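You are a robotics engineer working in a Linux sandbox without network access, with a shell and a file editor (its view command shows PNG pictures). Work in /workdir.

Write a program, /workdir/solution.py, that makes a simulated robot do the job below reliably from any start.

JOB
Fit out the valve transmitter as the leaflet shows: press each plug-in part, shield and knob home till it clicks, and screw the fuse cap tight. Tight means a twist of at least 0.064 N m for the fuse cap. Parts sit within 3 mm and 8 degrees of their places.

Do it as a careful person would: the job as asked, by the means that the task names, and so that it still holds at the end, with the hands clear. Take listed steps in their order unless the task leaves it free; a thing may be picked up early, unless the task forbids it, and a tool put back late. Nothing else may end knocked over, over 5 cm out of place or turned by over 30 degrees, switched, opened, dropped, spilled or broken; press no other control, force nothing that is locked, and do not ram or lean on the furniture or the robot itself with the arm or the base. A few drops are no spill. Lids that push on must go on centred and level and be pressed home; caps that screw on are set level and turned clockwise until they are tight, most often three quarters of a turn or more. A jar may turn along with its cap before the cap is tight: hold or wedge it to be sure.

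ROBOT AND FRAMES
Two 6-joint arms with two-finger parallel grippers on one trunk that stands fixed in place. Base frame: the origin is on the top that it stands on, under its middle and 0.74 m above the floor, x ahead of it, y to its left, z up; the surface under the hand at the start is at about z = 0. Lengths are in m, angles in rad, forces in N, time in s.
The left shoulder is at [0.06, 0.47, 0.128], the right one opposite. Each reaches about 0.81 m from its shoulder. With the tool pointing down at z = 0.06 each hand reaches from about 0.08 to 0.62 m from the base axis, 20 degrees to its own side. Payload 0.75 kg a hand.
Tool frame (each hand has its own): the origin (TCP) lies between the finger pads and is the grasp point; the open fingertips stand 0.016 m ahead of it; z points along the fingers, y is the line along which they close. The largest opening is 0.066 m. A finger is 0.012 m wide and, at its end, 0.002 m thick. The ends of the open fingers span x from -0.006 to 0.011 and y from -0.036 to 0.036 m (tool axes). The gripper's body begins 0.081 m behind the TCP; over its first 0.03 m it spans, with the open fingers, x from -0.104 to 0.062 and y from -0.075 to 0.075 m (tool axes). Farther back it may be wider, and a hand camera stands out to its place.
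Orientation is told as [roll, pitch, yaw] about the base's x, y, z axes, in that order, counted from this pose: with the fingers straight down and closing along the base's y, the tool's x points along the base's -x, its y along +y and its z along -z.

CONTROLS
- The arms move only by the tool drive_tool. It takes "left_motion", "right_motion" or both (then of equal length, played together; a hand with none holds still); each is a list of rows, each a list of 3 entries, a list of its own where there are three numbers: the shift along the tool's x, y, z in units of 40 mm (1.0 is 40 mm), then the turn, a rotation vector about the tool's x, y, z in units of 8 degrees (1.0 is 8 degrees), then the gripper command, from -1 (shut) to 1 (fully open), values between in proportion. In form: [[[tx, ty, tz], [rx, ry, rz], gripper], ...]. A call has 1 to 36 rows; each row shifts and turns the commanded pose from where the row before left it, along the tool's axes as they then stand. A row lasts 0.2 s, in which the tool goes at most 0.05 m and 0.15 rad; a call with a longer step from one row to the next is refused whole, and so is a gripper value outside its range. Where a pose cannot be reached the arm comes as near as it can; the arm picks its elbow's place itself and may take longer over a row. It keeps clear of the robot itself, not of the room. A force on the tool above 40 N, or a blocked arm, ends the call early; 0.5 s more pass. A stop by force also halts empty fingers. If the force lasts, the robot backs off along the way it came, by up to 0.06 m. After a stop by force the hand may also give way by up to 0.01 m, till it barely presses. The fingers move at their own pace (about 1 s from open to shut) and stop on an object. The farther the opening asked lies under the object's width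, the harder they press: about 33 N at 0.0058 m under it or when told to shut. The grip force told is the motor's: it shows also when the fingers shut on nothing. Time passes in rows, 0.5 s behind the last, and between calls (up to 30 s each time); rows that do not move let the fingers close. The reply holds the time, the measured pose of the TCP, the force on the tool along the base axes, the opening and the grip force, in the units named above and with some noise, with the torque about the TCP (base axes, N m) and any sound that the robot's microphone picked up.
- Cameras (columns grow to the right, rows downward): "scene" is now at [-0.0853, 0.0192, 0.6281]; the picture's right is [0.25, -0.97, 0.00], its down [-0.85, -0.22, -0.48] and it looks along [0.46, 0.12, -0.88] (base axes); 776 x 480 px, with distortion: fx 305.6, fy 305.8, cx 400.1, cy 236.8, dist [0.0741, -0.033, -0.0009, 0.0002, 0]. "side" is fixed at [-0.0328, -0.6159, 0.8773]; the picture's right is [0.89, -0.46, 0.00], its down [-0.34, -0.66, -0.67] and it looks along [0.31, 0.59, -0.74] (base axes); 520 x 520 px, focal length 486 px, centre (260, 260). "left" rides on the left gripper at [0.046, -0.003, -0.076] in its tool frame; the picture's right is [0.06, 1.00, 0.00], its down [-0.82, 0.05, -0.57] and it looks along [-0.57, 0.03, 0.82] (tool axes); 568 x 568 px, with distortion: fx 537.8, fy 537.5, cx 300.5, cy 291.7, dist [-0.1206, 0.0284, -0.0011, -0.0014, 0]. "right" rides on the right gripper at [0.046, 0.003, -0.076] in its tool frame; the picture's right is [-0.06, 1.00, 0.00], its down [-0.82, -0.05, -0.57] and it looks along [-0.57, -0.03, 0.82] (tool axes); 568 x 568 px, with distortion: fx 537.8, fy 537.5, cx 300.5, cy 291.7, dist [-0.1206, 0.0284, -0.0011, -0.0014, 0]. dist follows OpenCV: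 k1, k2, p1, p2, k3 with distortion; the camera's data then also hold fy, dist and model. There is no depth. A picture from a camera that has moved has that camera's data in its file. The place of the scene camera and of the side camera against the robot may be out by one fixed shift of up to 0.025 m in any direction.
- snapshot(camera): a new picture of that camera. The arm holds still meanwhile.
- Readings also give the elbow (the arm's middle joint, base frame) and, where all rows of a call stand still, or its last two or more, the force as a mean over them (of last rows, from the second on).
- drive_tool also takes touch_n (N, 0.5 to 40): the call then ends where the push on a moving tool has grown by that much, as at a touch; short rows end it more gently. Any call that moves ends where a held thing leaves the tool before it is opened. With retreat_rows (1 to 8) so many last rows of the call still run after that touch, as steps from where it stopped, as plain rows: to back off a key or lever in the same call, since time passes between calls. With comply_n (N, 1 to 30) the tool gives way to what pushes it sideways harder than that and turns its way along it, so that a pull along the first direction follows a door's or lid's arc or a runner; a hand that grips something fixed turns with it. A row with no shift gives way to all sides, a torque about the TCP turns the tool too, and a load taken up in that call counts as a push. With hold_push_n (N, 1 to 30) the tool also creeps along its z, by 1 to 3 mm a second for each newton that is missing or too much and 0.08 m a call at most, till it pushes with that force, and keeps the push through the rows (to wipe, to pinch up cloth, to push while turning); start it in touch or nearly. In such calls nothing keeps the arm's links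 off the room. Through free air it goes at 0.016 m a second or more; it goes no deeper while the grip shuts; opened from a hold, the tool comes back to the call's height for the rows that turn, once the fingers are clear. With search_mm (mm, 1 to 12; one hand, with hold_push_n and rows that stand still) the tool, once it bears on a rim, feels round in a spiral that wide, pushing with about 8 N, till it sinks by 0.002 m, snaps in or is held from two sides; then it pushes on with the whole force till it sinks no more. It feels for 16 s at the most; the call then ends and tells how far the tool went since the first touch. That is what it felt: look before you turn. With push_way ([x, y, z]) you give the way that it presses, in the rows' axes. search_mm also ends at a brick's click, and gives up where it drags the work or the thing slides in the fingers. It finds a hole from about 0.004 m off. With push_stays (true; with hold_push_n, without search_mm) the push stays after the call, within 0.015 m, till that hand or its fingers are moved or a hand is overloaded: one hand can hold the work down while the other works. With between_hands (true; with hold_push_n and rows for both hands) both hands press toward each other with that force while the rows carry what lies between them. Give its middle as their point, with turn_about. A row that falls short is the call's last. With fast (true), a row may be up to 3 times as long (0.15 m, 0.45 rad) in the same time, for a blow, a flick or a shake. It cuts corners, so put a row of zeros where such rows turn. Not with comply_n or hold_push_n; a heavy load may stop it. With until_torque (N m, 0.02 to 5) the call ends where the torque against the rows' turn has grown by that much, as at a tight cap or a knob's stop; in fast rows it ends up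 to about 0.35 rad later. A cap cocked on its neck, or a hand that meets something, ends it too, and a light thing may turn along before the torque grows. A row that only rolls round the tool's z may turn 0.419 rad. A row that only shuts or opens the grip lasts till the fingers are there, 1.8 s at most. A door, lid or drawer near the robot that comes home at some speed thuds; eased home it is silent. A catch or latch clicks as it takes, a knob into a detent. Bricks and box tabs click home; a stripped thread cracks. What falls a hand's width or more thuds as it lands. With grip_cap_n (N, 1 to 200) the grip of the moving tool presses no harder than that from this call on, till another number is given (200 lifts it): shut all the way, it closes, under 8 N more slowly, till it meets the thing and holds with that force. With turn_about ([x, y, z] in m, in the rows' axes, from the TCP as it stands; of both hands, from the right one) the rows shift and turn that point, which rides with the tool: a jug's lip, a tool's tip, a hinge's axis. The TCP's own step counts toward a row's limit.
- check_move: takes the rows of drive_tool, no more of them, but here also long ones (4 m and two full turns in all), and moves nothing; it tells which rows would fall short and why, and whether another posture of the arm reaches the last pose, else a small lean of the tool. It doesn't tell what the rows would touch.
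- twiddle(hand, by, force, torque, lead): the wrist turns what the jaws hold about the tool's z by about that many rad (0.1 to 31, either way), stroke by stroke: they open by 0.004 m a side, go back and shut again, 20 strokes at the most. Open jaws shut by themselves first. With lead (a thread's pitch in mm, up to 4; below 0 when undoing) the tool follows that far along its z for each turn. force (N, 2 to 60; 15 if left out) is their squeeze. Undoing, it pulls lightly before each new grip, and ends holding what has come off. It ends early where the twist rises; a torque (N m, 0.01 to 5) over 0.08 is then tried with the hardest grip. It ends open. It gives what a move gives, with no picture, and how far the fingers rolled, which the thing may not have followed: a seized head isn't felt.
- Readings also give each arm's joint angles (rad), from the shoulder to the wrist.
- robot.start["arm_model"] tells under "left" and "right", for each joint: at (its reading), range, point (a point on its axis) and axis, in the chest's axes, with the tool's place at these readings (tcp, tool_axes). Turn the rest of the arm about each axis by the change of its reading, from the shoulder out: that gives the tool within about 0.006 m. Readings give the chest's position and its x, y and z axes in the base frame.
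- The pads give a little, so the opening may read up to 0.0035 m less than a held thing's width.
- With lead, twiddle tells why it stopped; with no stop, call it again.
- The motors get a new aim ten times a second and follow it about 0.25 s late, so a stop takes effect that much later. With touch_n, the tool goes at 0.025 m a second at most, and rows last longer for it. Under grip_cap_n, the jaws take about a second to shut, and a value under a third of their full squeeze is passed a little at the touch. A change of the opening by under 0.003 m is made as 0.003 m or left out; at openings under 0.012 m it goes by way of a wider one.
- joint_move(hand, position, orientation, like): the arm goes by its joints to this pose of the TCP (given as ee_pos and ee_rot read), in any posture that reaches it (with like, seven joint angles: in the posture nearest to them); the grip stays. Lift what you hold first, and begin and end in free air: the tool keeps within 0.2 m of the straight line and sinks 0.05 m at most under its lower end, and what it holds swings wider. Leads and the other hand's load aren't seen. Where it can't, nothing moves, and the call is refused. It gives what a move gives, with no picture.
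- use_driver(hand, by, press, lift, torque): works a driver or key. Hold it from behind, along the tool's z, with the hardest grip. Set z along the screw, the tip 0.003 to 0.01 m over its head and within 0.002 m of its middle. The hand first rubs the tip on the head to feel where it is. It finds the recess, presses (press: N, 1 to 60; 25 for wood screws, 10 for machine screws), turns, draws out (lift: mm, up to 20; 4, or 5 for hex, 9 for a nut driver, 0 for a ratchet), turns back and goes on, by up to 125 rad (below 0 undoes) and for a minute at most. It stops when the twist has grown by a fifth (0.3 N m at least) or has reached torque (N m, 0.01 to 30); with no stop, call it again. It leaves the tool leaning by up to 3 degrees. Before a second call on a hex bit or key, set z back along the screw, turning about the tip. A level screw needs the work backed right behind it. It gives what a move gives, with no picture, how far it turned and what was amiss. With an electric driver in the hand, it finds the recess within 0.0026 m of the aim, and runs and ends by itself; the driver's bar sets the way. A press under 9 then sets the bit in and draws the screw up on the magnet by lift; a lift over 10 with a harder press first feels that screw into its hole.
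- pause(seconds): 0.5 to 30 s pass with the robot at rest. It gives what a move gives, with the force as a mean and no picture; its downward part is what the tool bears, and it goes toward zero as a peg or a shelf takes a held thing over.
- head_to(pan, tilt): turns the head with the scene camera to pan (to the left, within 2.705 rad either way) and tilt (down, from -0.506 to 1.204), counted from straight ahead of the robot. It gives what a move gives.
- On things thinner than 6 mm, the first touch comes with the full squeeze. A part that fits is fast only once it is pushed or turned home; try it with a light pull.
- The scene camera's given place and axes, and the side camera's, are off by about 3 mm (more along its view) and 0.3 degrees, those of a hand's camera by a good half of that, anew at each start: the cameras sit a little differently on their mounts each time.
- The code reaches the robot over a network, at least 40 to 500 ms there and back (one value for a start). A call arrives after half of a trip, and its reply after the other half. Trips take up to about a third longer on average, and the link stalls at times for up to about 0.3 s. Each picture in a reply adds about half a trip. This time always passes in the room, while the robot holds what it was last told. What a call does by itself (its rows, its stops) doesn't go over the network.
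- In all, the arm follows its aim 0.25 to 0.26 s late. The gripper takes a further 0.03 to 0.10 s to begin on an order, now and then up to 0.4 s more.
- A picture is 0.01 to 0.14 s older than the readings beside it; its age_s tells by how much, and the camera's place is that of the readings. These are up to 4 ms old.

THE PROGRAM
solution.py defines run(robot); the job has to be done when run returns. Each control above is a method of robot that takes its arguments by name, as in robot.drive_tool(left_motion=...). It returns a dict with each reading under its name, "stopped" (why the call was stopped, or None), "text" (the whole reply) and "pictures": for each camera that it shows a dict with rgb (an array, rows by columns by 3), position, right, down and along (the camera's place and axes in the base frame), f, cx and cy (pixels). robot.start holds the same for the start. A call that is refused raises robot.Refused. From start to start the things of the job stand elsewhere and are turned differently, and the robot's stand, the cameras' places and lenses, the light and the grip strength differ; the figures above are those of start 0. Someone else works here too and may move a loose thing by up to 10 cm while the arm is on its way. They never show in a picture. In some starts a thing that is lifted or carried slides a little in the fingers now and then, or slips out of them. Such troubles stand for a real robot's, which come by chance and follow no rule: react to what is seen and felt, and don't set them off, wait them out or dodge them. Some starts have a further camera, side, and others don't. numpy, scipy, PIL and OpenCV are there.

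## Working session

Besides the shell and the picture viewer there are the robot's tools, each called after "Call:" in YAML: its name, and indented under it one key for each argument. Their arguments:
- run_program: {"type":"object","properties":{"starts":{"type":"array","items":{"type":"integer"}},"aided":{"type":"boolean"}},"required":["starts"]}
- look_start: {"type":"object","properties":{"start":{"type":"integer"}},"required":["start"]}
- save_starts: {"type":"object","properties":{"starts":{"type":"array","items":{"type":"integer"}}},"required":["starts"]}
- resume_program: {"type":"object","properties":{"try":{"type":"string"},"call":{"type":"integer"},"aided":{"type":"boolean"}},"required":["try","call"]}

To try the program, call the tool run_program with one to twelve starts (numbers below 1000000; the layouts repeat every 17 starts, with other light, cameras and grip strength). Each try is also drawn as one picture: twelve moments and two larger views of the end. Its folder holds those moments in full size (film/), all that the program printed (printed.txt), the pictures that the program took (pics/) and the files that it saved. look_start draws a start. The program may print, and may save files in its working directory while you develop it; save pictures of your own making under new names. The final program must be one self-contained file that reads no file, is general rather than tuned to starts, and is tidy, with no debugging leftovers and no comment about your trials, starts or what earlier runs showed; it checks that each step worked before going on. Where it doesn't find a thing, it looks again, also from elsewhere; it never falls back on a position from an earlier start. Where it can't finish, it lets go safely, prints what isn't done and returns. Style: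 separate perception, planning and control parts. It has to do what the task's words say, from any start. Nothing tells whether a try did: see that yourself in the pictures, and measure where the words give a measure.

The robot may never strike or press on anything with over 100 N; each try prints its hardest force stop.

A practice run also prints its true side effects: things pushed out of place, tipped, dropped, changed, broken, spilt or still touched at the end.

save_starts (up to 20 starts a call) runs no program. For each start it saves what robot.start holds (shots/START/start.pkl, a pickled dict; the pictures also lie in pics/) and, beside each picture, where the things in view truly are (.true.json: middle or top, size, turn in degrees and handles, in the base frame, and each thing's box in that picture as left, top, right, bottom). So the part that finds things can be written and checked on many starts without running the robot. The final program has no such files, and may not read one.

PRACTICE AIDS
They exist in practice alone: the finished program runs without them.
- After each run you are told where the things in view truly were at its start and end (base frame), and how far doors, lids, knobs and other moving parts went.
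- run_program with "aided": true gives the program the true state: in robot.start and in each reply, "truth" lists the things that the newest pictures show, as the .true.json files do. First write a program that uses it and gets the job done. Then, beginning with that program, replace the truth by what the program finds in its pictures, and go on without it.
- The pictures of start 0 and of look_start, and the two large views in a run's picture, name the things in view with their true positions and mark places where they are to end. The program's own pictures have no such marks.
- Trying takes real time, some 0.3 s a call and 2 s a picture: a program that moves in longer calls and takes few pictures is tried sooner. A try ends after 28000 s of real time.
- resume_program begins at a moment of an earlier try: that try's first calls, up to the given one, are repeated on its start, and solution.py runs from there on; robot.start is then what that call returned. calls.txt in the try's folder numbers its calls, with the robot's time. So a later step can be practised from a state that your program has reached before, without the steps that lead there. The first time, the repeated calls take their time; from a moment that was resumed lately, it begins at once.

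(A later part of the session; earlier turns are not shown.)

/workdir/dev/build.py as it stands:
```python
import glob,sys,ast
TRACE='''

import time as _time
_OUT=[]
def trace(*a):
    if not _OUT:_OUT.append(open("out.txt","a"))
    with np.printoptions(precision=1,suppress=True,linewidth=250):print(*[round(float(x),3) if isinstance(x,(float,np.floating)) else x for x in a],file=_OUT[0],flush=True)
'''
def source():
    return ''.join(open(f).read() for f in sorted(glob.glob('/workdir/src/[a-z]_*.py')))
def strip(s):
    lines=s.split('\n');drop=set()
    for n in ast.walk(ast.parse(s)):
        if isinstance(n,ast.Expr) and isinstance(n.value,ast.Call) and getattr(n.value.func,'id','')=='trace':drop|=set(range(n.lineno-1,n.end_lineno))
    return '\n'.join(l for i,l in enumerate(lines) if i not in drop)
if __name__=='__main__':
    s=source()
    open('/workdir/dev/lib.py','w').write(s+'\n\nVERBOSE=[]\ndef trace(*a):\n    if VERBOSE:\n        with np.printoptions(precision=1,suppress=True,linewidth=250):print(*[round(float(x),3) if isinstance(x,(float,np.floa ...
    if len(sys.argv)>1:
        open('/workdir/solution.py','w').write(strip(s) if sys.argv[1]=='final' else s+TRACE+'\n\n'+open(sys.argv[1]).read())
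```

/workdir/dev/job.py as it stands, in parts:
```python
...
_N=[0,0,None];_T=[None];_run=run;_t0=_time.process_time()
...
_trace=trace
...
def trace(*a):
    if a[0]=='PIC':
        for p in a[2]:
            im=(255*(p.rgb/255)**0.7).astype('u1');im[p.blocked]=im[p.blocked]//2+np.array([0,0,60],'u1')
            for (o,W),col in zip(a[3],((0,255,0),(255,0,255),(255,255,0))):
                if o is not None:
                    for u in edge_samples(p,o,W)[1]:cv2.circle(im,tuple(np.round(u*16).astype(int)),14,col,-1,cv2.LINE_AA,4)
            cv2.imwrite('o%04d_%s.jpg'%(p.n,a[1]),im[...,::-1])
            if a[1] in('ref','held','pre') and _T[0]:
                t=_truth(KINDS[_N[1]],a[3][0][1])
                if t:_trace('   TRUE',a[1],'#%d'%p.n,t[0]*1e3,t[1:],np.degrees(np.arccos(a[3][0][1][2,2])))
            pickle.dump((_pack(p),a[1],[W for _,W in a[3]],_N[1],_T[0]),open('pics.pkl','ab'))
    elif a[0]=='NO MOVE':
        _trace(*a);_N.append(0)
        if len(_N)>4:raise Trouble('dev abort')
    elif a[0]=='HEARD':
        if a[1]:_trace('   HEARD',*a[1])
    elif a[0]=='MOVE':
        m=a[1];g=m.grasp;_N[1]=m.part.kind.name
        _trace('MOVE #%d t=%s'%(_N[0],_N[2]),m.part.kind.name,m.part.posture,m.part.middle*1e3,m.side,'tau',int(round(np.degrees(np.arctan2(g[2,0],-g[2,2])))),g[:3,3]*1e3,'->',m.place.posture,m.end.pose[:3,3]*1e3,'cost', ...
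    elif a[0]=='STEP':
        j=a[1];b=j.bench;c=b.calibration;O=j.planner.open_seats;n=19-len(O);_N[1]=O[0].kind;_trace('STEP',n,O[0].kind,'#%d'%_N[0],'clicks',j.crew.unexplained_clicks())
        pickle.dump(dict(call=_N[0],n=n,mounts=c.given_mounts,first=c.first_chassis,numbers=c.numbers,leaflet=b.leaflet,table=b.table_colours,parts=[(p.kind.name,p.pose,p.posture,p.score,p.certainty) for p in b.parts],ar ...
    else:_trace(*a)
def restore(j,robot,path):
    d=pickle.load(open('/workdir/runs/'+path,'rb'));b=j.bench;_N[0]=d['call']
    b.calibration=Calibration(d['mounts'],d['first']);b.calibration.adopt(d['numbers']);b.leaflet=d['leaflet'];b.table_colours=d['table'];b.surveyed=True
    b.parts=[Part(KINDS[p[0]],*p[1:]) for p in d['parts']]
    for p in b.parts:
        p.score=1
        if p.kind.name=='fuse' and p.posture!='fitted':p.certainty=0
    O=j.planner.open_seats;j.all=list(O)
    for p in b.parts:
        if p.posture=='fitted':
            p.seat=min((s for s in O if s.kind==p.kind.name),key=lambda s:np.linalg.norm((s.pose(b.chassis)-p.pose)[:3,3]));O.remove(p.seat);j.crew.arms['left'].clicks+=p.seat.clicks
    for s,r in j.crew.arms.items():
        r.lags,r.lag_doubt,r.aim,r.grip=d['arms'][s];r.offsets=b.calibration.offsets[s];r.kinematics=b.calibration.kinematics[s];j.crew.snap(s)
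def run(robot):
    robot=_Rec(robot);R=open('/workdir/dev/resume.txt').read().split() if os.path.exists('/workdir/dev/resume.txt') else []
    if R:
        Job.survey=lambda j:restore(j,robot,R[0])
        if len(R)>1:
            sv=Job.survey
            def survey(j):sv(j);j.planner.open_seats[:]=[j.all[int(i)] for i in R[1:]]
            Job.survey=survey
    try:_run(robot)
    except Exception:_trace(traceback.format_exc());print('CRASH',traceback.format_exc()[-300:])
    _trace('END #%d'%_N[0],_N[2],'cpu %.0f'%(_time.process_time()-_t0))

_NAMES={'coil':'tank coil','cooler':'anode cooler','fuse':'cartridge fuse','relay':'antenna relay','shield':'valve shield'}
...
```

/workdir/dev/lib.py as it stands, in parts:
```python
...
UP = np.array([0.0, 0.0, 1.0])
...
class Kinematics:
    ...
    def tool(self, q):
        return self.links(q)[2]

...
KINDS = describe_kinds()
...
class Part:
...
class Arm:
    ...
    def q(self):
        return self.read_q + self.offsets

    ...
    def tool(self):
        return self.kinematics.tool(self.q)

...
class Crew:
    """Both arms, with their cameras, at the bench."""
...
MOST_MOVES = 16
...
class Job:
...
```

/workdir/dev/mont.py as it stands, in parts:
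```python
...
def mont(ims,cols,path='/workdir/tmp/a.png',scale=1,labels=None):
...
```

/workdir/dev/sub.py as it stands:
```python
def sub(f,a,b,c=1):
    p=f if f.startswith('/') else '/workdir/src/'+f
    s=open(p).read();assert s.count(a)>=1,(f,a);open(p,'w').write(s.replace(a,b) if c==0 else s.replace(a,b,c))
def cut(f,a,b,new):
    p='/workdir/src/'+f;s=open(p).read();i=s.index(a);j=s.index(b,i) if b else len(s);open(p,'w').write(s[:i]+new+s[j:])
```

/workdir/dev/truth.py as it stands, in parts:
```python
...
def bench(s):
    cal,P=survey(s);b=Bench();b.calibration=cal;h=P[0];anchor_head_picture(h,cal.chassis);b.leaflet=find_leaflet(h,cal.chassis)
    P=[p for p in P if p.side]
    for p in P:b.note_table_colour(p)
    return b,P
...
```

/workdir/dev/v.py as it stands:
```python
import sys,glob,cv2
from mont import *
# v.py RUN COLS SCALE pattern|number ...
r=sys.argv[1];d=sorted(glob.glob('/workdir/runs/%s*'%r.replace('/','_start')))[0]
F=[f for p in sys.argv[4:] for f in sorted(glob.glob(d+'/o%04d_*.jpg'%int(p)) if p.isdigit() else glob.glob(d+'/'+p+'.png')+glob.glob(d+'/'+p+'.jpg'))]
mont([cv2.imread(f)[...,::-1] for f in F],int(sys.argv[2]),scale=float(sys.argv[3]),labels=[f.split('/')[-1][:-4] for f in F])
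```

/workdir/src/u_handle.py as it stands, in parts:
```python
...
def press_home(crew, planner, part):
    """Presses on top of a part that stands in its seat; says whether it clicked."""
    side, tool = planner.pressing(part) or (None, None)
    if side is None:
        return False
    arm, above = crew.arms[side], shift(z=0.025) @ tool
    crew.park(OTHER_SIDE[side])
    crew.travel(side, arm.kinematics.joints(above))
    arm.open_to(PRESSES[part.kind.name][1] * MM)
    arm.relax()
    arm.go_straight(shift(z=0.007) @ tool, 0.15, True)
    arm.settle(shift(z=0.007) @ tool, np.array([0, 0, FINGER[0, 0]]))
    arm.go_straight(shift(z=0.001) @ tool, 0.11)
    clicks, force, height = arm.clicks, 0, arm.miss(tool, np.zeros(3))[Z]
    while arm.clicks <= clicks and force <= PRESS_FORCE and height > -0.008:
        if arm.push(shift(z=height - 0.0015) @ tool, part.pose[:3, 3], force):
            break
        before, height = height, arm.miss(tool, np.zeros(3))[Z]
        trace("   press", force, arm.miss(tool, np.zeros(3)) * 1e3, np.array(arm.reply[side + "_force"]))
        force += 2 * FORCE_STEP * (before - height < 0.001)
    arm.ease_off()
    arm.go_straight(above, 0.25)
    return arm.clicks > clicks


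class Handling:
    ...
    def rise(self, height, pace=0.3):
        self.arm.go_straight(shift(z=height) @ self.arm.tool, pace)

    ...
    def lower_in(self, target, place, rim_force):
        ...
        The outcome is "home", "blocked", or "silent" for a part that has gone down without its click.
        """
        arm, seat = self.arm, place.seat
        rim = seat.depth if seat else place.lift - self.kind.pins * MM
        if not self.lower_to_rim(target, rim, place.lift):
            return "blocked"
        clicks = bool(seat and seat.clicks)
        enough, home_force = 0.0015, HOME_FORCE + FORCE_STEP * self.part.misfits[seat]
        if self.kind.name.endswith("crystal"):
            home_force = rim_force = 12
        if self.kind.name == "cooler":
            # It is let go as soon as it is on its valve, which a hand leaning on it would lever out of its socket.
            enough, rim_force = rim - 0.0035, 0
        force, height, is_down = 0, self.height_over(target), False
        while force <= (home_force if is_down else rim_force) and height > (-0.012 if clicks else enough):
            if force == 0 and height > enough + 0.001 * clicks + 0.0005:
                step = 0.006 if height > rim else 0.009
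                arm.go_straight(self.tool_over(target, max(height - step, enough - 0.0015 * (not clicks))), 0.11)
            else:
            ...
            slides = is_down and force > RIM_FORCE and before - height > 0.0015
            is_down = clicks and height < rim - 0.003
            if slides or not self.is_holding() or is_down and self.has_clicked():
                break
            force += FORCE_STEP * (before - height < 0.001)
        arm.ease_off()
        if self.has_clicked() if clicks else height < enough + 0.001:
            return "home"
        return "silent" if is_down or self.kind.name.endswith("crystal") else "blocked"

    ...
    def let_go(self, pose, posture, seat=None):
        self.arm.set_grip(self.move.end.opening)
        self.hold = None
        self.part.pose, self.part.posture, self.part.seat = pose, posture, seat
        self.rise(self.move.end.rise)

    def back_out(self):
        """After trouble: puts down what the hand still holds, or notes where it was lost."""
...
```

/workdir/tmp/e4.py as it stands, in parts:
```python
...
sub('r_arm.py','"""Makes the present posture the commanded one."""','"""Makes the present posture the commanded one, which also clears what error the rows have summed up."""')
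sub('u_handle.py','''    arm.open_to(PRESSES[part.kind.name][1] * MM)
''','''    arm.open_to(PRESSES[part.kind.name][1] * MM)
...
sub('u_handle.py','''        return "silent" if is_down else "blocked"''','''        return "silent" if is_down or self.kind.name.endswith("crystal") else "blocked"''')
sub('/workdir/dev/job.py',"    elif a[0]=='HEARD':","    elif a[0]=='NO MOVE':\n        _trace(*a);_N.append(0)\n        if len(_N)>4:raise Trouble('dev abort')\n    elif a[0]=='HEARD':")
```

```bash
cd /workdir; grep -v "track\|in hand\|slide" runs/032_start7/out.txt | cut -c1-170 | sed -n '1,90p'
```

```text
STEP 14 red crystal #555 clicks 0
MOVE #555 t=None red crystal lying [ 378.6 -357.4    4.5] right tau 65 [17.   0.   0.5] -> lying [ 104.8 -114.2    4.5] cost 40.858 27.0 35.0 cpu 17
travel left 2 None [-5.1 -3.7  0.2  1.3  0.7 -6.9]
travel right 2 None [ -4.6   1.1 -11.   -4.4   9.4   0.5]
   before grasp 0.613 0.597 [-0.2 -0.3 -1.5 -9.4 -0.3 -0. ]
travel right 3 None [ -7.3  -1.9  -8.8   8.1   4.5 -17.6]
   settle [ 2.5  0.4 -0.1 -2.  -4.2 -2.6] [ 2.   5.8 -5.8 -5.5 -5.6  7.2]
   settle [ 2.2  1.2  1.4  1.4 -6.7 -1.2] [ 2.9  1.1 -5.1 -0.7 -3.9  3.7]
   settle [ 1.9  1.5  1.3  2.3 -7.6  4.9] [ 2.2  1.1 -4.3  6.3 -3.3 -8.7]
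   settle [ 0.9 -0.   0.2  0.3 -2.6  1.8] [-1.2  1.3 -1.6  3.1 -1.3 -6. ]
   settle [ 1.4 -0.5 -1.5 -2.3  0.5  1.2] [-2.   7.8 -4.1  0.7 -2.1 -4.9]
   settle [ 1.7  0.5 -0.5  1.2 -3.4  4.2] [ -1.1   5.7  -4.1  10.9  -2.5 -15.7]
   settle [ 1.2  1.1 -0.2  1.1 -3.3  5.2] [  1.2   4.   -3.2   8.7  -2.2 -12.4]
   shut 17.9 19.0 [ 1.2  1.1 -0.2] [ 1.1  0.5 -0.3]
travel right 3 None [ 0.7  2.4 -0.6 -0.2 -4.4 -2.2]
   ADAPT [ -2.3  -0.    1.8   0.1 112.7  -0.6]
travel right 4 None [-1.2  7.6 -3.7 -1.   0.7 -3.7]
MOVE #587 t=1239.2 red crystal lying [ 395.6 -509.6    4.5] right tau 40 [16.  0. 28.] -> racked [ 280.  -308.4   10.5] cost 28.5 35.0 35.0 cpu 30
travel right 3 None [-0.1  4.8 -3.5 -1.6 -1.7  3.9]
   before grasp 0.57 0.636 [ 0.1  0.3 -1.1  0.6 -2.6 -0.1]
travel right 2 None [ 0.8 -4.1  1.7 -0.4 -3.4  4.5]
   settle [-0.1 -0.7 -0.1 -4.3  4.8 -1.6] [-1.   3.5 -2.2 -0.5  4.7 -2.2]
   settle [-0.4 -0.7 -1.  -5.9  6.5 -3.9] [-1.   7.4 -3.7  0.5  6.2 -0.7]
   shut 17.9 19.0 [-0.4 -0.7 -1. ] [-0.4 -0.4 -1. ]
travel right 4 None [ 1.4  6.  -3.6  0.4  5.1  1.3]
   chassis [ 0. -0.] 0.0 0
   settle [-0.7  0.6 -1.3  0.9  1.1  0.7] [ 1.7  2.5  2.1  1.6 -3.8 -1.1]
   hover [-0.7  0.6  9.2  0.9  1.1  0.7]
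   sink 0 [-0.9 -0.6  2.4 -3.   5.1  2.6] [-3.3 -1.8 -2.7]
   sink 0 [-0.4 -0.  -0.8 -1.6  5.1 -0.8] [ 0.4  0.9 -1. ]
   OUTCOME home [ 280.  -308.4   10.5]
MOVE #610 t=1284.9 red crystal racked [ 280.  -308.4   22.5] right tau -25 [-0. -1. 33.] -> fitted [283.5 109.6  54. ] cost 12.294 25.0 25.0 cpu 32
travel right 2 None [ 1.2  0.8 -5.   0.8 -0.4 -0.8]
   before grasp 0.579 0.762 [ 0.2  0.  -0.1  0.4  8.2 -1.9]
travel right 2 None [ 1.8  2.  -4.4 -0.8  2.7  6.1]
   settle [1.  0.2 0.1 2.5 1.3 3.9] [-3.2  5.1 -4.4  3.3  3.7 -8.3]
   settle [ 0.8  0.3 -0.5  0.8 -0.1  5.1] [-1.1  5.3 -3.3  1.9  1.  -7.8]
   shut 7.8 9.0 [ 0.8  0.3 -0.5] [ 0.8  0.3 -0.5]
travel right 4 None [ 0.1  2.8 -2.9  1.9 -0.8 -1.2]
   ADAPT [ 1.8  0.  -4.9  0.9 55.1 -0.7]
travel right 3 None [ 2.1 -4.5  5.3 -4.2 -4.9  6.4]
   chassis [-0.3  0.2] 0.847 91
   settle [ 0.6  0.4 -3.4 -2.7 -0.4 -2.2] [ 0.1  6.7 -1.4 -2.1 -3.4  2.1]
   settle [-0.1  0.7  0.1  4.5 -1.2  2.4] [ 0.  -1.6  3.8  2.1 -6.3 -3.9]
   hover [-0.1  0.7 10.1  4.5 -1.2  2.4]
   sink 0 [ 0.6  0.7  7.5  4.4 -1.2 -1.7] [-5.4 -9.8 -2.7]
   sink 0 [ 0.4  1.6  6.1  6.5 -3.   1.4] [-2.5 -7.3 -2. ]
   sink 0 [ 0.7  2.6  5.5 13.4 -0.3 -3.6] [0.  2.4 1.2]
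   sink 3 [ 0.5  2.6  5.4 13.4 -0.2 -1.6] [ 3.3  7.9 11.9]
   sink 6 [ 0.5  2.6  5.4 13.4 -2.1 -2.4] [ 1.8  4.9 11.7]
   sink 9 [ 0.5  2.6  5.4 13.4 -3.  -2.8] [ 5.8 13.3 15.4]
   sink 12 [ 0.2  2.5  5.4 11.5 -3.   3.3] [-0.7 -1.6  9. ]
   OUTCOME silent [283.5 109.6  54. ]
travel right 3 None [ 1.4 -4.   6.2 -2.7 -8.2  4.2]
travel left 2 None [-0.1  4.9 -4.  -0.4  5.1  0. ]
   settle [-0.4  0.2 -0.8  2.2  2.5 -3. ] [-0.2  1.8  0.2 -0.9  1.2  3.2]
   press 0 [-0.  -0.9 -1.6 -6.5 -1.8  1.5] [ 0.3 -1.   4.5]
   press 0 [-0.  -0.8 -1.7 -6.5 -0.8  1.6] [ 1.8 -3.8  7.7]
   press 6 [ -0.1  -1.3  -2.4 -10.6  -2.5   0.3] [ 3.8 -6.2 10.8]
   press 12 [ -0.3  -1.5  -2.8 -10.7  -2.6   2.2] [ 5.5 -9.  19.4]
   press 18 [ -0.6  -1.7  -2.8 -14.   -5.5   4. ] [ 5.1 -9.7 22.4]
   press 24 [ -0.8  -1.9  -3.1 -14.   -5.5   4. ] [  5.4 -10.3  26.3]
   press 30 [ -1.   -2.1  -3.3 -16.1  -7.2   0.8] [  5.  -11.1  33.9]
   STOPPED stopped in row 3 (left hand): the force on the tool passed its limit at 40 N (the readings are from after the stop); the commanded pose is now the measured one
MOVE #658 t=1369.7 red crystal racked [283.5 109.6  66. ] right tau -25 [-0. -1. 33.] -> racked [ 280.1 -260.4   10.5] cost 25.949 25.0 25.0 cpu 51
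travel left 2 None [-1.2  0.9 -1.9  0.8  3.2 -2.9]
   before grasp 0.407 0.323 [-0.1 -0.2  0.  45.6 -0.9 13.6]
travel left 2 None [ -2.6   8.2 -10.5  -0.5   0.8  -3.7]
travel right 3 None [-5.  10.2 -1.   0.3 -1.7  0.1]
   settle [ 0.7 -0.  -0.8  1.4  0.1 -2.8] [-0.9  0.2  2.6  0.4 -4.4  0.9]
   settle [-0.6  1.6  1.3  1.6 -3.3  1.4] [ 2.8  2.4 -8.4 -3.9  2.6  3.2]
   settle [-1.1  0.6  0.8  2.4  1.1 -1.3] [ 1.9 -1.5  0.6  0.9 -1.5  3. ]
   shut 8.0 9.0 [-1.1  0.6  0.8] [-1.   0.6  1. ]
   ADAPT [-1.5 -0.  -0.4 -0.  76.1  0. ]
travel right 4 None [-1.8  2.4 -3.9  2.9  0.4 -2.9]
   chassis [ 0. -0.] 0.0 0
   settle [-0.2  0.2  0.   0.3  4.3 -1. ] [-0.9  2.1 -1.9  1.7  3.6  0.3]
   hover [-0.   0.3 10.5  3.2  2.8 -1. ]
   sink 0 [-0.2  0.5  3.1  3.2  2.8  0.7] [-1.8 -0.9 -1.7]
   sink 0 [-0.3 -0.2 -1.1  2.1  4.6  0.3] [ 1.3 -0.8  0.9]
   OUTCOME home [ 280.1 -260.4   10.5]
MOVE #682 t=1432.8 red crystal racked [ 280.1 -260.4   22.5] right tau -25 [-0. -1. 33.] -> fitted [283.5 109.6  54. ] cost 12.259 25.0 25.0 cpu 55
travel right 2 None [ 2.7 -1.9 -3.7 -1.3 -1.4 -1.9]
   before grasp 0.591 0.655 [-0.5 -0.5 -0.1  1.4  9.2  7.3]
travel right 2 None [ 2.3  4.2 -5.6 -0.7  1.   6.6]
   settle [ 0.6 -0.6 -0.6  0.8  4.  -3.4] [-4.3  3.5 -1.   2.4  1.6 -1.9]
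   settle [-1.  -0.4  0.5  1.3  0.5  1. ] [-0.3 -3.7  3.3  1.1  1.  -1.9]
   shut 8.0 9.0 [-1.  -0.4  0.5] [-0.6 -0.4  0.6]
travel right 4 None [-1.1  0.2  0.  -0.3 -0.8  1.9]
   chassis [-0.   0.3] 0.849 89
```

```bash
cd /workdir; grep -v "track\|in hand\|settle\|travel" runs/032_start7/out.txt | cut -c1-170 | awk '/MOVE #682/,/END/' | head -50;  grep "slide" runs/032_start7/out.txt | head -12; ls runs/032_start7 | grep "^o0[56]" | tr '\n' ' '
```

```text
MOVE #682 t=1432.8 red crystal racked [ 280.1 -260.4   22.5] right tau -25 [-0. -1. 33.] -> fitted [283.5 109.6  54. ] cost 12.259 25.0 25.0 cpu 55
   before grasp 0.591 0.655 [-0.5 -0.5 -0.1  1.4  9.2  7.3]
   shut 8.0 9.0 [-1.  -0.4  0.5] [-0.6 -0.4  0.6]
   slide 0.0 [0. 0.] 0.326 0.326 0.33 down [0.4 0.9]
   slide -1.5 [0.  0.5] 0.258 0.192 0.267 down [0.4 0.9]
   chassis [-0.   0.3] 0.849 89
   hover [-0.4  0.7 11.3  3.9  0.5  2.4]
   sink 0 [-0.6  0.1  5.7 -1.1 -0.4  1.8] [-3.4 -8.2 -2.1]
   sink 0 [-0.5  1.4  2.5  3.8  1.4 -1.5] [4.2 8.4 1.2]
   sink 0 [-0.9  2.2  1.7  8.8  0.5 -3.2] [3.2 7.5 9.7]
   sink 3 [-0.9  2.3  1.7 11.   0.6  3.9] [ 3.   8.7 11. ]
   sink 6 [-0.8  2.3  1.6 11.  -1.2  2.9] [ 3.6  8.7 13.6]
   sink 9 [-0.9  2.3  1.6 11.9  0.6  1.8] [ 1.8  4.5 10.2]
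   sink 12 [-0.9  2.3  1.6 11.9 -1.2  0.9] [ 1.8  5.1 13. ]
   OUTCOME silent [283.5 109.6  54. ]
   press 0 [-0.5 -1.  -1.5 -4.5 -1.   1.6] [ 1.9 -3.3  6.5]
   press 0 [-0.5 -1.1 -1.9 -6.5 -0.8  1.5] [ 1.6 -3.3  7.1]
   press 6 [-0.5 -1.8 -2.7 -8.6 -1.6 -0.6] [-0.1 -0.9  6.5]
   press 12 [-0.4 -2.1 -3.  -9.8 -3.6  1.2] [ 3.8 -6.7 16.6]
   press 18 [ -1.2  -3.5  -4.4 -16.1  -7.2  -1.3] [ 4.2 -6.4 15.8]
   press 18 [ -1.6  -3.6  -4.5 -16.   -5.2  -1.2] [ 3.2 -8.4 18.5]
   press 24 [ -1.6  -3.1  -5.2 -15.8  -4.9  -5.3] [  6.7 -11.5  26.8]
   STOPPED stopped in row 3 (left hand): the force on the tool passed its limit at 40 N (the readings are from after the stop); the commanded pose is now the measured one
MOVE #730 t=1513.1 red crystal racked [283.5 109.6  66. ] right tau -25 [-0. -1. 33.] -> racked [ 280.1 -260.4   10.5] cost 25.949 25.0 25.0 cpu 71
   before grasp 0.345 0.195 [  -0.1   -0.8   -0.    -3.2    5.7 -128.3]
   examine red crystal 0.18 3
search [0.3 0.1 0.1] 4 {'red crystal': 1} [('fuse cap', 'standing', 1), ('knob', 'standing', 1), ('knob', 'standing', 1), ('yellow crystal', 'lying', 1), ('blue crystal',
   way round yellow crystal -0.054 0.883 0.883
   way round blue crystal -0.252 0.985 0.985
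search None 34 {'red crystal': 1} [('fuse cap', 'standing', 1.08), ('knob', 'standing', 1.07), ('knob', 'standing', 0.94), ('yellow crystal', 'lying', 0.88), ('blue cryst
   way round yellow crystal 0.111 0.89 0.894
   way round blue crystal 0.249 0.984 0.984
search None 34 {'red crystal': 1} [('fuse cap', 'standing', 1.08), ('knob', 'standing', 1.07), ('knob', 'standing', 0.94), ('yellow crystal', 'lying', 0.89), ('blue cryst
   way round yellow crystal -0.049 0.897 0.897
   way round blue crystal 0.242 1.008 1.007
search None 34 {'red crystal': 1} [('fuse cap', 'standing', 1.05), ('knob', 'standing', 1.07), ('knob', 'standing', 0.9), ('yellow crystal', 'lying', 0.9), ('blue crystal
END #964 2094.3 cpu 163
   slide 0.0 [0. 0.] 0.463 0.463 0.464 down [0.4 0.9]
   slide 4.5 [ 1.  -0.5] 0.394 0.1 0.395 down [0.4 0.9]
   slide 0.0 [0. 0.] 0.473 0.473 0.473 down [0.3 0.9]
   slide 0.0 [-0.5  0. ] 0.339 0.229 0.351 down [0.8 0.6]
   slide 0.0 [0.  0.5] 0.339 0.328 0.339 down [-0.7  0.8]
   slide -1.5 [0.  0.5] 0.313 0.289 0.316 down [0.4 0.9]
   slide 4.5 [-2.   4.5] 0.24 0.187 0.24 down [0.4 0.9]
   slide 0.0 [-0.5  1. ] 0.28 0.262 0.289 down [0.4 0.9]
   slide 4.5 [0. 0.] 0.224 0.17 0.236 down [0.5 0.9]
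   slide -3.0 [0.  0.5] 0.203 0.155 0.232 down [0.4 0.9]
   slide 0.0 [0. 0.] 0.326 0.326 0.33 down [0.4 0.9]
   slide -1.5 [0.  0.5] 0.258 0.192 0.267 down [0.4 0.9]
o0559_pre.jpg o0573_ref.jpg o0575_held.jpg o0577_held.jpg o0580_held.jpg o0590_pre.jpg o0599_ref.jpg o0601_held.jpg o0603_held.jpg o0613_pre.jpg o0622_ref.jpg o0624_held.jpg o0626_held.jpg o0628_held.jpg o0661_pre.jpg o0671_ref.jpg o0673_held.jpg o0675_held.jpg o0685_pre.jpg o0694_ref.jpg o0696_held.jpg o0698_held.jpg 
```

```bash
cd /workdir/dev; python v.py 032/7 4 0.5 575 577 622 626 661 694 698 733
```

```text
(no output)
```

View /workdir/tmp/a.png

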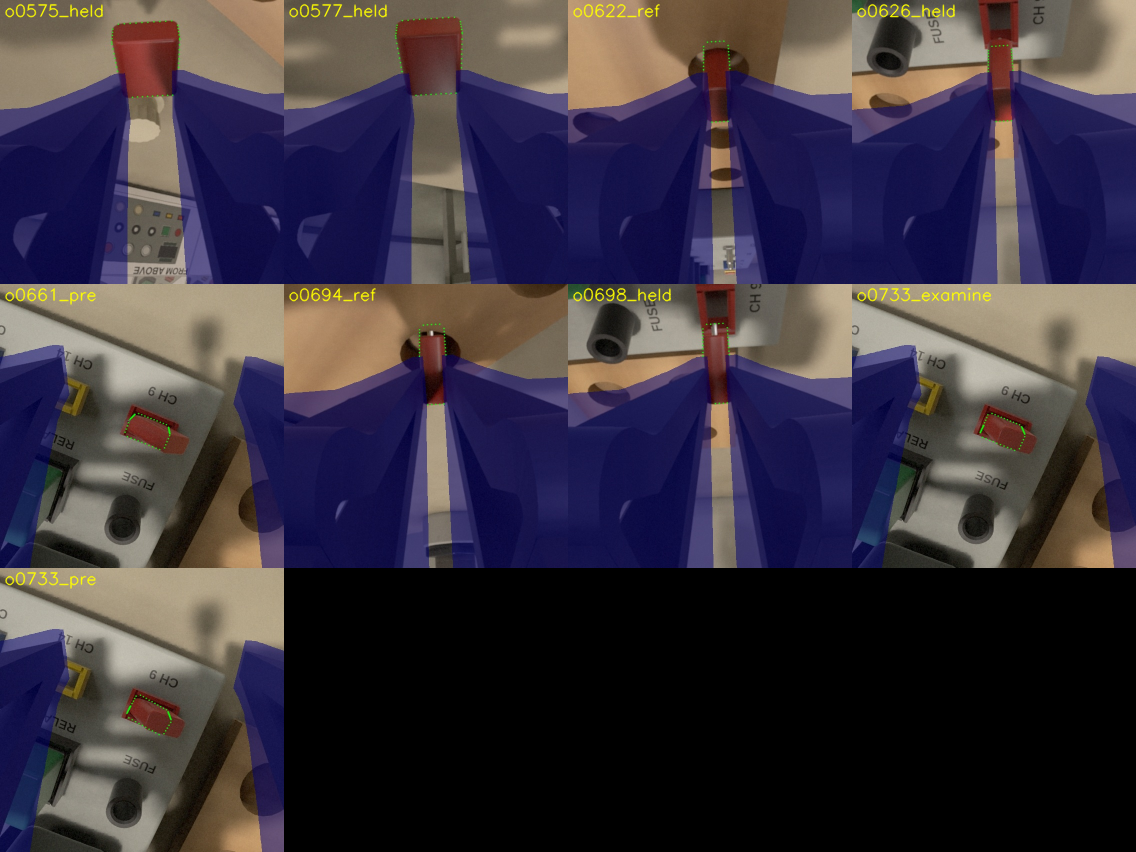

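```bash
cd /workdir/dev; ls ../runs/032_start7 | grep "^o07" | tr '\n' ' '; ls ../runs/032_start7/pics | head -30 | tr '\n' ' '; python - <<'EOF'
import cv2,numpy as np,glob
from mont import *
d='/workdir/runs/032_start7/'
F=[d+'o0661_pre.jpg']+sorted(glob.glob(d+'o07*_examine.jpg'))[:3]
I=[]
for f in F:
    im=cv2.imread(f)[...,::-1];I.append(cv2.resize(im[190:410,190:410],(500,500),interpolation=cv2.INTER_CUBIC))
mont(I,2,scale=1,labels=[f[-18:] for f in F])
EOF
```

```text
o0733_examine.jpg o0733_pre.jpg o0735_examine.jpg o0737_examine.jpg 1000_right.json 1000_right.png 1002_right.json 1002_right.png 1004_right.json 1004_right.png 1006_right.json 1006_right.png 1008_right.json 1008_right.png 1010_right.json 1010_right.png 1012_right.json 1012_right.png 1015_right.json 1015_right.png 1017_right.json 1017_right.png 1019_right.json 1019_right.png 1021_right.json 1021_right.png 1024_right.json 1024_right.png 1026_right.json 1026_right.png 1028_right.json 1028_right.png 1030_right.json 1030_right.png 
```

View /workdir/tmp/a.png

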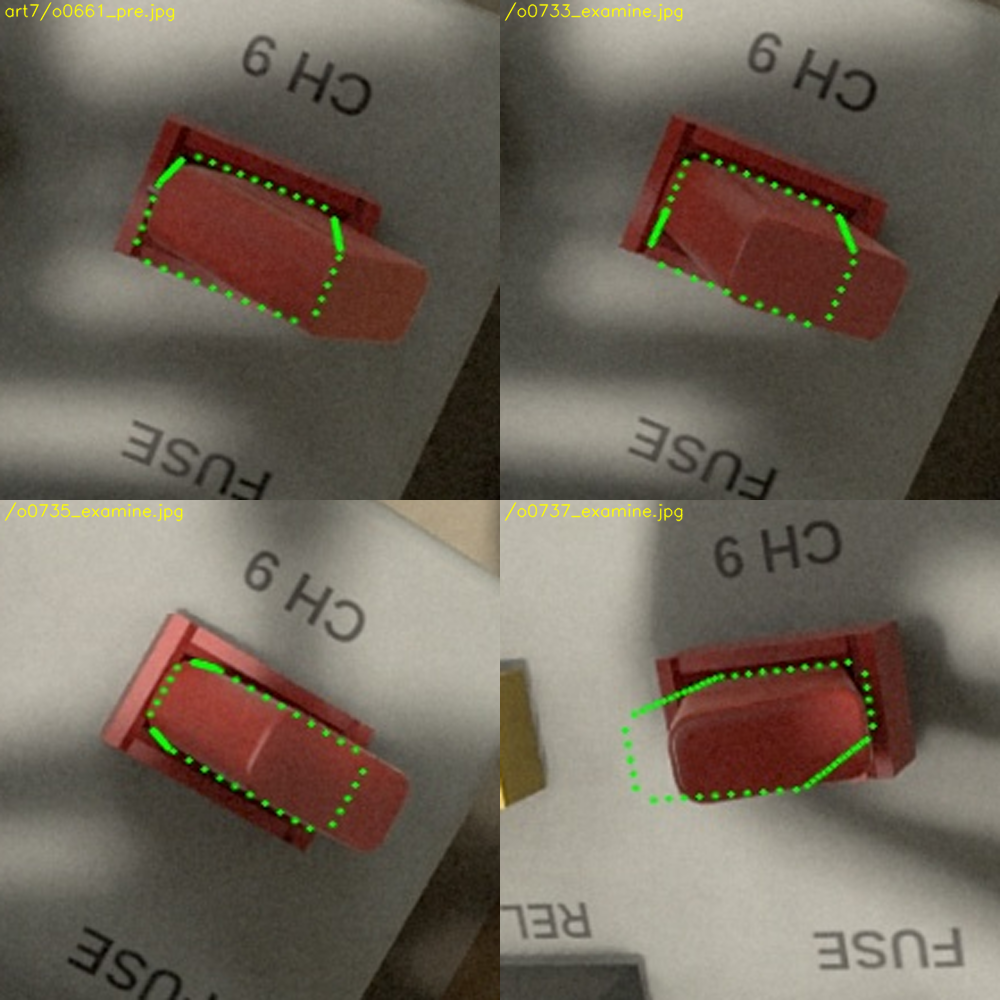

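```bash
cd /workdir; cat > tmp/e5.py <<'EOF'
import sys;sys.path.insert(0,'/workdir/dev')
from sub import *
sub('/workdir/dev/job.py',"    else:_trace(*a)\n","""    else:
        _trace(*a)
        if _J and _T[0] and a[0].strip() in('sink','press','hover','OUTCOME','let go') and 'crystal' in _N[1]:
            _J[0].crew.robot.snapshot(camera='scene');T=_T[0];T=T['things'] if isinstance(T,dict) else T
            _trace('      truth',[(t['centre'],t.get('tilt'),t['yaw']) for t in T if t['name']==_N[1]])
_J=[]
""")
sub('/workdir/dev/job.py',"b=j.bench;_N[0]=d['call']","b=j.bench;_N[0]=d['call'];_J.append(j)")
sub('/workdir/dev/job.py',"        if len(R)>1:\n","""        if len(R)>1:
            global MOST_MOVES;MOST_MOVES=4;fo=Job.fit_one
            def fit_one(j,name):
                try:return fo(j,name)
                except Trouble as t:
                    _trace('GIVE UP',t);p=Part(KINDS[name],np.eye(4),'fitted',seat=j.planner.open_seats[0]);j.bench.parts=[q for q in j.bench.parts if not(q.seat and q.posture!='fitted')];j.bench.last_seen.clear();return p
            Job.fit_one=fit_one;Crew.search=lambda *a,**k:None
""")
sub('u_handle.py','''        if self.kind.name.endswith("crystal"):
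            home_force = rim_force = 12
''','')
sub('u_handle.py',''' or self.kind.name.endswith("crystal") else''',' else')
sub('u_handle.py','''        self.rise(self.move.end.rise)
''','''        self.rise(self.move.end.rise)
        trace("   let go")
''')
sub('u_handle.py','''    clicks, force, height = arm.clicks, 0,''','''    trace("   press", side, tool[:3, :3] * 100)
    clicks, force, height = arm.clicks, 0,''')
EOF
python tmp/e5.py; python dev/build.py dev/job.py; echo "024_start7/state12.pkl 14 15 16 17 18" > dev/resume.txt
```

```text
(no output)
```

Call:
resume_program:
  try: "runs/024_start7"
  call: 553
  aided: true

```text
start 7: the program ran to its end; ended at 1700 s after 291 calls; force stops 0; side effects: none; picture: runs/033_start7/film.png
truly, at the start (base frame, m): anode cooler middle [0.193, 0.178, 0.009], turned -111.0 degrees; anode cooler middle [0.593, 0.36, 0.009], turned -121.0 degrees; cartridge fuse middle [0.262, -0.468, 0.019], turned 165.0 degrees; output valve middle [0.488, 0.125, 0.018], turned -31.0 degrees; output valve middle [0.179, 0.001, 0.018], turned 17.0 degrees; tank coil middle [0.131, 0.261, 0.015], turned -173.0 degrees; antenna relay middle [0.516, 0.403, 0.014], turned 135.0 degrees; small valve middle [0.494, -0.251, 0.01], turned -154.0 degrees; valve shield middle [0.425, -0.234, 0.016], turned -110.0 degrees; small valve middle [0.53, -0.342, 0.01], turned 113.0 degrees; valve shield middle [0.147, -0.296, 0.016], turned 89.0 degrees; small valve middle [0.345, -0.432, 0.01], turned 2.0 degrees; valve shield middle [0.492, -0.108, 0.016], turned 57.0 degrees; red crystal middle [0.384, -0.357, 0.005], turned -50.0 degrees; yellow crystal middle [0.143, -0.193, 0.005], turned -105.0 degrees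; blue crystal middle [0.465, -0.451, 0.005], turned 93.0 degrees
truly, at the end (base frame, m): anode cooler middle [0.404, -0.058, 0.153], turned -47.0 degrees; anode cooler middle [0.404, 0.008, 0.153], turned -137.0 degrees; cartridge fuse middle [0.262, -0.468, 0.019], turned 165.0 degrees; output valve middle [0.404, 0.008, 0.102], turned 57.0 degrees; output valve middle [0.404, -0.058, 0.102], turned -124.0 degrees; tank coil middle [0.404, -0.124, 0.084], turned 89.0 degrees; antenna relay middle [0.336, 0.062, 0.072], turned -179.0 degrees; small valve middle [0.342, -0.108, 0.077], turned -84.0 degrees; valve shield middle [0.342, 0.008, 0.08], turned -164.0 degrees; small valve middle [0.342, -0.05, 0.077], turned -137.0 degrees; valve shield middle [0.342, -0.05, 0.08], turned -115.0 degrees; small valve middle [0.342, 0.008, 0.077], turned -138.0 degrees; valve shield middle [0.342, -0.108, 0.08], turned -105.0 degrees; red crystal middle [0.286, 0.108, 0.064], turned 90.0 degrees; yellow crystal middle [0.286, 0.058, 0.064], turned -90.0 degrees; blue crystal middle [0.286, 0.008, 0.064], turned -90.0 degrees
```

```bash
cd /workdir; grep -v "track\|in hand\|settle\|travel\|way round\|before grasp\|chassis" runs/033_start7/out.txt | cut -c1-130 | sed 's/truth \[(//' | awk '/MOVE/{show=($0~/fitted/)} /MOVE|STEP|GIVE|TROUB/||show' | head -150
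```

```text
STEP 14 red crystal #555 clicks 0
MOVE #555 t=None red crystal lying [ 378.6 -357.4    4.5] right tau 65 [17.   0.   0.5] -> lying [ 104.8 -114.2    4.5] cost 40.85
MOVE #583 t=1223.9 red crystal lying [ 114.6 -107.8    4.5] left tau 35 [16.  0. 28.] -> fitted [283.5 109.6  54. ] cost 18.782 35
   TRUE pre #586 [ 3.8 -2.3  0.9] (90, 120.0) 90.001
   shut 17.9 19.0 [-0.2 -0.3 -0.7] [-0.2 -0.3 -0.5]
   TRUE ref #596 [ 3.1 -1.3 -0.1] (90, 120.0) 90.452
   slide 0.0 [0. 0.] 0.465 0.465 0.476 down [0.8 0.6]
   TRUE held #598 [ 3.9 -2.1 -0.1] (90, 119.0) 90.576
   slide 0.0 [0.  0.5] 0.251 0.212 0.331 down [-0.6  0.8]
   TRUE held #600 [ 2.3 -2.  -0.1] (1, 90.0) 0.308
   hover [ 0.2 -0.9  9.4 -5.1  1.1  3.3]
      [0.286, 0.109, 0.074], 1, 90.0)]
   sink 0 [ 0.1 -0.4  3.6  2.4  0.1  0.2] [ 1.6 -0.6 -0.6]
      [0.286, 0.108, 0.068], 1, 90.0)]
   sink 0 [-0.2  0.1  2.3  2.8  2.1  3.9] [ 1.5 -3.4  0.5]
      [0.286, 0.108, 0.067], 1, 90.0)]
   sink 0 [ 0.2 -0.1  0.6  1.   2.  -0.2] [ 0.3 -0.4  4.7]
      [0.286, 0.108, 0.065], 1, 90.0)]
   sink 0 [ 0.  -0.1  0.5  1.1  3.  -0.2] [ 0.1 -0.1  5.7]
      [0.286, 0.108, 0.065], 1, 90.0)]
   sink 3 [-0.3 -0.   0.4  1.2  6.9 -4.4] [-0.1  1.   9.4]
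      [0.286, 0.108, 0.065], 1, 90.0)]
   sink 6 [-0.3 -0.   0.4  1.3  6.9 -2.4] [ 0.4 -2.9 12. ]
      [0.286, 0.108, 0.065], 1, 90.0)]
   sink 9 [-0.4  0.1  0.3  3.1  8.8 -3.7] [-0.6 -1.7 15.8]
      [0.286, 0.108, 0.065], 1, 90.0)]
   HEARD snap
   sink 12 [-0.1 -0.  -0.4  0.5  6.9 -2.9] [ 1.6 -4.3 16.2]
      [0.286, 0.108, 0.064], 1, 90.0)]
   OUTCOME home [283.5 109.6  54. ]
      [0.286, 0.108, 0.064], 0, 90.0)]
   let go
      [0.286, 0.108, 0.064], 0, 90.0)]
STEP 15 yellow crystal #624 clicks 0
   examine yellow crystal 0.898 2
MOVE #629 t=1305.6 yellow crystal lying [ 138.  -190.4    4.7] right tau 100 [14.   0.  10.5] -> lying [ 394.8 -496.5    4.5] cost
MOVE #651 t=1366.1 yellow crystal lying [ 396.  -509.     4.5] right tau -60 [-14.   0.  28.] -> racked [ 280.1 -212.4   10.5] cos
MOVE #680 t=1427.4 yellow crystal racked [ 280.1 -212.4   22.5] right tau -10 [ 0.   1.  35.5] -> fitted [283.4  59.6  54. ] cost 
   TRUE pre #683 [ 2.3 -1.9 -1.5] (0, -121.0) 0.649
   shut 7.8 9.0 [ 0.5  0.  -0. ] [0.  0.9 0.2]
   TRUE ref #693 [ 2.4 -2.6 -1.3] (0, -122.0) 0.991
   slide -1.5 [0.  0.5] 0.34 0.294 0.344 down [0.2 1. ]
   TRUE held #695 [ 3.  -2.  -0.9] (0, -123.0) 0.569
   slide 0.0 [0. 0.] 0.312 0.312 0.321 down [0.2 1. ]
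   TRUE held #697 [ 3.1 -1.7 -0.9] (1, -90.0) 0.199
   hover [-0.   0.   9.3  0.1  0.   0.3]
      [0.286, 0.058, 0.072], 1, -90.0)]
   sink 0 [-0.1  0.3  2.2  0.1 -0.  -2. ] [-0.2 -1.7  0.8]
      [0.286, 0.058, 0.065], 1, -90.0)]
   sink 0 [ 0.2  0.8  1.9  7.2 -1.9  2.4] [ 3.1  6.  12.9]
      [0.286, 0.058, 0.065], 0, -90.0)]
   sink 3 [ 0.2  0.7  1.9  7.2 -1.9  2.4] [-0.7 -3.4  9.3]
      [0.286, 0.058, 0.065], 0, -90.0)]
   sink 6 [ 0.1  0.6  1.9  7.2 -1.9  2.4] [-3.1 -5.6  7.1]
      [0.286, 0.058, 0.065], 0, -90.0)]
   sink 9 [-0.1  0.3  1.8  5.2  0.1  2.8] [ 1.   2.1 14. ]
      [0.286, 0.058, 0.065], 0, -90.0)]
   HEARD snap
   sink 12 [-0.3  0.3  0.9  5.2  0.1  2.8] [ 4.1  7.9 17.8]
      [0.286, 0.058, 0.064], 0, -90.0)]
   OUTCOME home [283.4  59.6  54. ]
      [0.286, 0.058, 0.064], 0, -90.0)]
   let go
      [0.286, 0.058, 0.064], 0, -90.0)]
STEP 16 blue crystal #717 clicks 0
MOVE #717 t=1475.9 blue crystal lying [ 463.8 -450.3    4.8] right tau -60 [-14.   0.  28.] -> racked [ 280.1 -212.4   10.5] cost 
MOVE #746 t=1538.8 blue crystal racked [ 280.1 -212.4   22.5] right tau -10 [ 0.   1.  35.5] -> fitted [283.4   9.6  54. ] cost 11
   TRUE pre #749 [ 3.4 -1.  -1.6] (0, -120.0) 1.829
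   shut 8.0 9.0 [-1.   0.8 -0.1] [-0.9  0.9  0. ]
   TRUE ref #758 [ 2.7 -1.3 -1.7] (4, -120.0) 2.177
   slide 0.0 [0. 0.] 0.332 0.332 0.332 down [0.2 1. ]
   TRUE held #760 [ 3.3 -1.9 -1.2] (3, -120.0) 1.807
   slide 0.0 [0.  0.5] 0.28 0.273 0.291 down [0.2 1. ]
   TRUE held #762 [ 3.3 -1.3 -0.6] (2, -89.0) 0.172
   hover [-0.1  0.8 10.2 -3.1  2.  -0.4]
      [0.286, 0.009, 0.073], 2, -90.0)]
   sink 0 [-0.1  0.4  5.7  3.9  2.  -0.8] [ 0.1  1.3 -0.8]
      [0.287, 0.008, 0.069], 2, -90.0)]
   sink 0 [-0.4 -0.3  2.5 -1.1  2.  -0.8] [-0.6  0.6 -0.4]
      [0.286, 0.008, 0.065], 1, -90.0)]
   sink 0 [-0.   0.3  2.2  1.   0.1  2.8] [-0.7 -4.1  6.5]
      [0.286, 0.008, 0.065], 1, -90.0)]
   sink 3 [-0.   0.3  2.1  1.   0.1  4.8] [ 1.5  1.  13. ]
      [0.286, 0.008, 0.065], 1, -90.0)]
   sink 6 [-0.   0.6  1.8  3.   0.1  4.7] [ 2.4  5.3 16.8]
      [0.286, 0.008, 0.065], 1, -90.0)]
   sink 9 [-0.   0.7  1.7  5.  -1.9  4.3] [ 1.3  1.9 15.4]
      [0.286, 0.008, 0.065], 0, -90.0)]
   HEARD snap
   sink 12 [-0.5  0.1  0.9 -0.1  0.   2.7] [ 3.7  4.3 18.4]
      [0.286, 0.008, 0.064], 0, -90.0)]
   OUTCOME home [283.4   9.6  54. ]
      [0.286, 0.008, 0.064], 0, -90.0)]
   let go
      [0.286, 0.008, 0.064], 0, -90.0)]
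STEP 17 knob #784 clicks 0
MOVE #784 t=1587.2 knob standing [ 437.5 -318.6   11.7] right tau 0 [-4.   0.  20.5] -> fitted [281.3 -58.4  55.6] cost 10.442 39.
   shut 22.4 23.5 [-1.  -0.1 -1. ] [-0.6  0.  -0.7]
   slide 0.0 [0. 0.] 0.353 0.353 0.353 down [0. 1.]
   slide -1.5 [-0.5  0.5] 0.321 0.308 0.321 down [-0.  1.]
   hover [-0.3 -0.3 12.9 -1.5  2.1 -4.5]
   sink 0 [-0.7  0.   6.1 -1.5  5.  -0.7] [-0.6 -2.3 -2.6]
   sink 0 [-0.4 -0.1  2.   0.5  3.9  2.1] [-1.  -2.9 -0.1]
   sink 0 [ 0.1  0.   1.8  1.5 -2.1  2. ] [-1.7 -2.4  8.9]
   sink 3 [ 0.1  0.1  1.7  1.5 -3.1  2. ] [ 2.   5.2 15.5]
   sink 6 [ 0.1  0.1  1.7  3.5 -5.1  2. ] [-0.2  1.2 13.1]
   sink 9 [ 0.1  0.1  1.7  3.5 -5.1  2. ] [ 0.6  0.2 15.4]
   HEARD snap
   sink 12 [-0.2  0.2  0.8  1.5 -5.1  1.9] [ 2.6  4.5 16.2]
   OUTCOME home [281.3 -58.4  55.6]
   let go
STEP 18 knob #812 clicks 0
MOVE #812 t=1641.0 knob standing [ 230.6 -508.    11. ] right tau 30 [ 4.   0.  20.5] -> fitted [ 281.2 -120.4   55.6] cost 10.54 
   shut 22.6 23.5 [ 0.  -0.   0.4] [-0.1 -0.1  0.4]
   slide 0.0 [0. 0.] 0.332 0.332 0.336 down [-0.5  0.9]
   slide 0.0 [ 0. -1.] 0.182 0.127 0.19 down [-0.5  0.9]
   hover [ 0.7  0.8 13.5 -1.7 -0.4 -0.8]
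   sink 0 [ 0.5 -0.1  6.7 -1.7 -3.3  0. ] [ 1.5  0.5 -1.1]
   sink 0 [ 0.2 -0.2  3.1 -1.7  4.1  1.9] [-2.2 -4.1  3.5]
   sink 0 [ 0.2 -0.1  3.   0.9 -0.   2.3] [ 1.  -2.2  4.7]
   sink 3 [-0.1 -0.   2.7  2.5  5.2  2.2] [-1.6 -2.2 10.1]
   sink 6 [-0.1 -0.1  2.6 -1.8  4.9 -5.2] [-0.2 -1.2 12.1]
   sink 9 [-0.1 -0.3  2.3 -0.9  7.1 -0.7] [ 3.1  0.6 15. ]
   sink 12 [-0.1 -0.4  2.2 -0.9  7.1 -0.7] [-0.3  0.9 15.9]
   HEARD snap
   sink 15 [ 0.2 -0.5  1.3 -1.7  5.  -4.2] [ 1.4  0.4 21.6]
   OUTCOME home [ 281.2 -120.4   55.6]
   let go
END #844 1700.0 cpu 111
```

```bash
cd /workdir; for m in 610 682; do awk "/MOVE #$m/,/OUTCOME/" runs/032_start7/out.txt | grep "in hand\|slide\|before\|track\|shut\|ADAPT" | cut -c1-200; echo; done;  awk "/MOVE #680/,/OUTCOME/" runs/033_start7/out.txt | grep "in hand\|slide\|before\|track\|shut\|ADAPT" | cut -c1-200; cd dev; python - <<'EOF'
import cv2,numpy as np,glob
from mont import *
F=['032_start7/o0685_pre','032_start7/o0694_ref','032_start7/o0696_held','032_start7/o0698_held','033_start7/o0683_pre','033_start7/o0693_ref','033_start7/o0695_held','033_start7/o0697_held']
I=[]
for f in F:
    im=cv2.imread('/workdir/runs/'+f+'.jpg')[...,::-1];y=(170 if 'pre' in f else 30);I.append(cv2.resize(im[y:y+250,220:380],(288,450),interpolation=cv2.INTER_CUBIC))
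mont(I,4,scale=1,labels=[f[-10:] for f in F])
EOF
```

```text
   track [57.9 57.5 53.7 43.5] [array([ 0.3,  0. , -0.1]), array([ 0.3, -0.2, -0.1]), array([0.2, 0. , 0.8]), array([ 2.9, -0.8, 20.5])]
   before grasp 0.579 0.762 [ 0.2  0.  -0.1  0.4  8.2 -1.9]
   shut 7.8 9.0 [ 0.8  0.3 -0.5] [ 0.8  0.3 -0.5]
   in hand 0.311 [-0.2  0.8 -0.3  4.2  2.  -0.8]
   in hand 0.311 [-0.2  0.8 -0.3  4.2  2.  -0.8]
   slide -1.5 [0.  0.5] 0.313 0.289 0.316 down [0.4 0.9]
   in hand 0.507 [ 0.   0.1  0.2 -0.2  0.2  0.3]
   slide 4.5 [-2.   4.5] 0.24 0.187 0.24 down [0.4 0.9]
   in hand 0.436 [ 0.2 -0.1  0.  -0.5 -1.   0.2]
   ADAPT [ 1.8  0.  -4.9  0.9 55.1 -0.7]
   slide 0.0 [-0.5  1. ] 0.28 0.262 0.289 down [0.4 0.9]
   in hand 0.438 [ 0.1 -0.5  0.2 -2.9 -0.2  0. ]

   track [59.1 52.  53.9 59.1] [array([ 0.1, -0.6,  0.4]), array([ 0.1, -0.6,  0.4]), array([ -1. ,  -2.5, -18.8]), array([ 0.5, -0.8, -0.8])]
   before grasp 0.591 0.655 [-0.5 -0.5 -0.1  1.4  9.2  7.3]
   shut 8.0 9.0 [-1.  -0.4  0.5] [-0.6 -0.4  0.6]
   in hand 0.351 [-0.2  1.   0.   5.4  1.9 -0.5]
   in hand 0.351 [-0.2  0.8  0.   4.7  2.  -0.5]
   slide 0.0 [0. 0.] 0.326 0.326 0.33 down [0.4 0.9]
   in hand 0.369 [ 0.2  0.4 -0.3  2.  -1.6  0.6]
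   slide -1.5 [0.  0.5] 0.258 0.192 0.267 down [0.4 0.9]
   in hand 0.371 [ 0.1  0.   0.1 -0.6 -1.2  0.2]

   track [57.7 57.8 64.5 53.2] [array([ 2.2, -0.8, -0.5]), array([ 2.3, -0.7, -0.5]), array([ 2.5, -0.7, -1.9]), array([ 3.7, -1.2, 11.3])]
   before grasp 0.645 0.466 [  2.5   0.8   0.   11.3   0.4 -33.7]
   shut 7.8 9.0 [ 0.5  0.  -0. ] [0.  0.9 0.2]
   in hand 0.521 [ 0.   0.1 -0.5  5.  -0.6  0.4]
   in hand 0.521 [ 0.   0.6 -0.2  6.8 -0.6  0.3]
   slide -1.5 [0.  0.5] 0.34 0.294 0.344 down [0.2 1. ]
   in hand 0.491 [ 0.  -0.1  0.2 -3.1 -0.1  0. ]
   slide 0.0 [0. 0.] 0.312 0.312 0.321 down [0.2 1. ]
   in hand 0.481 [ 0.  -0.2  0.4 -4.4 -0.9 -0. ]
```

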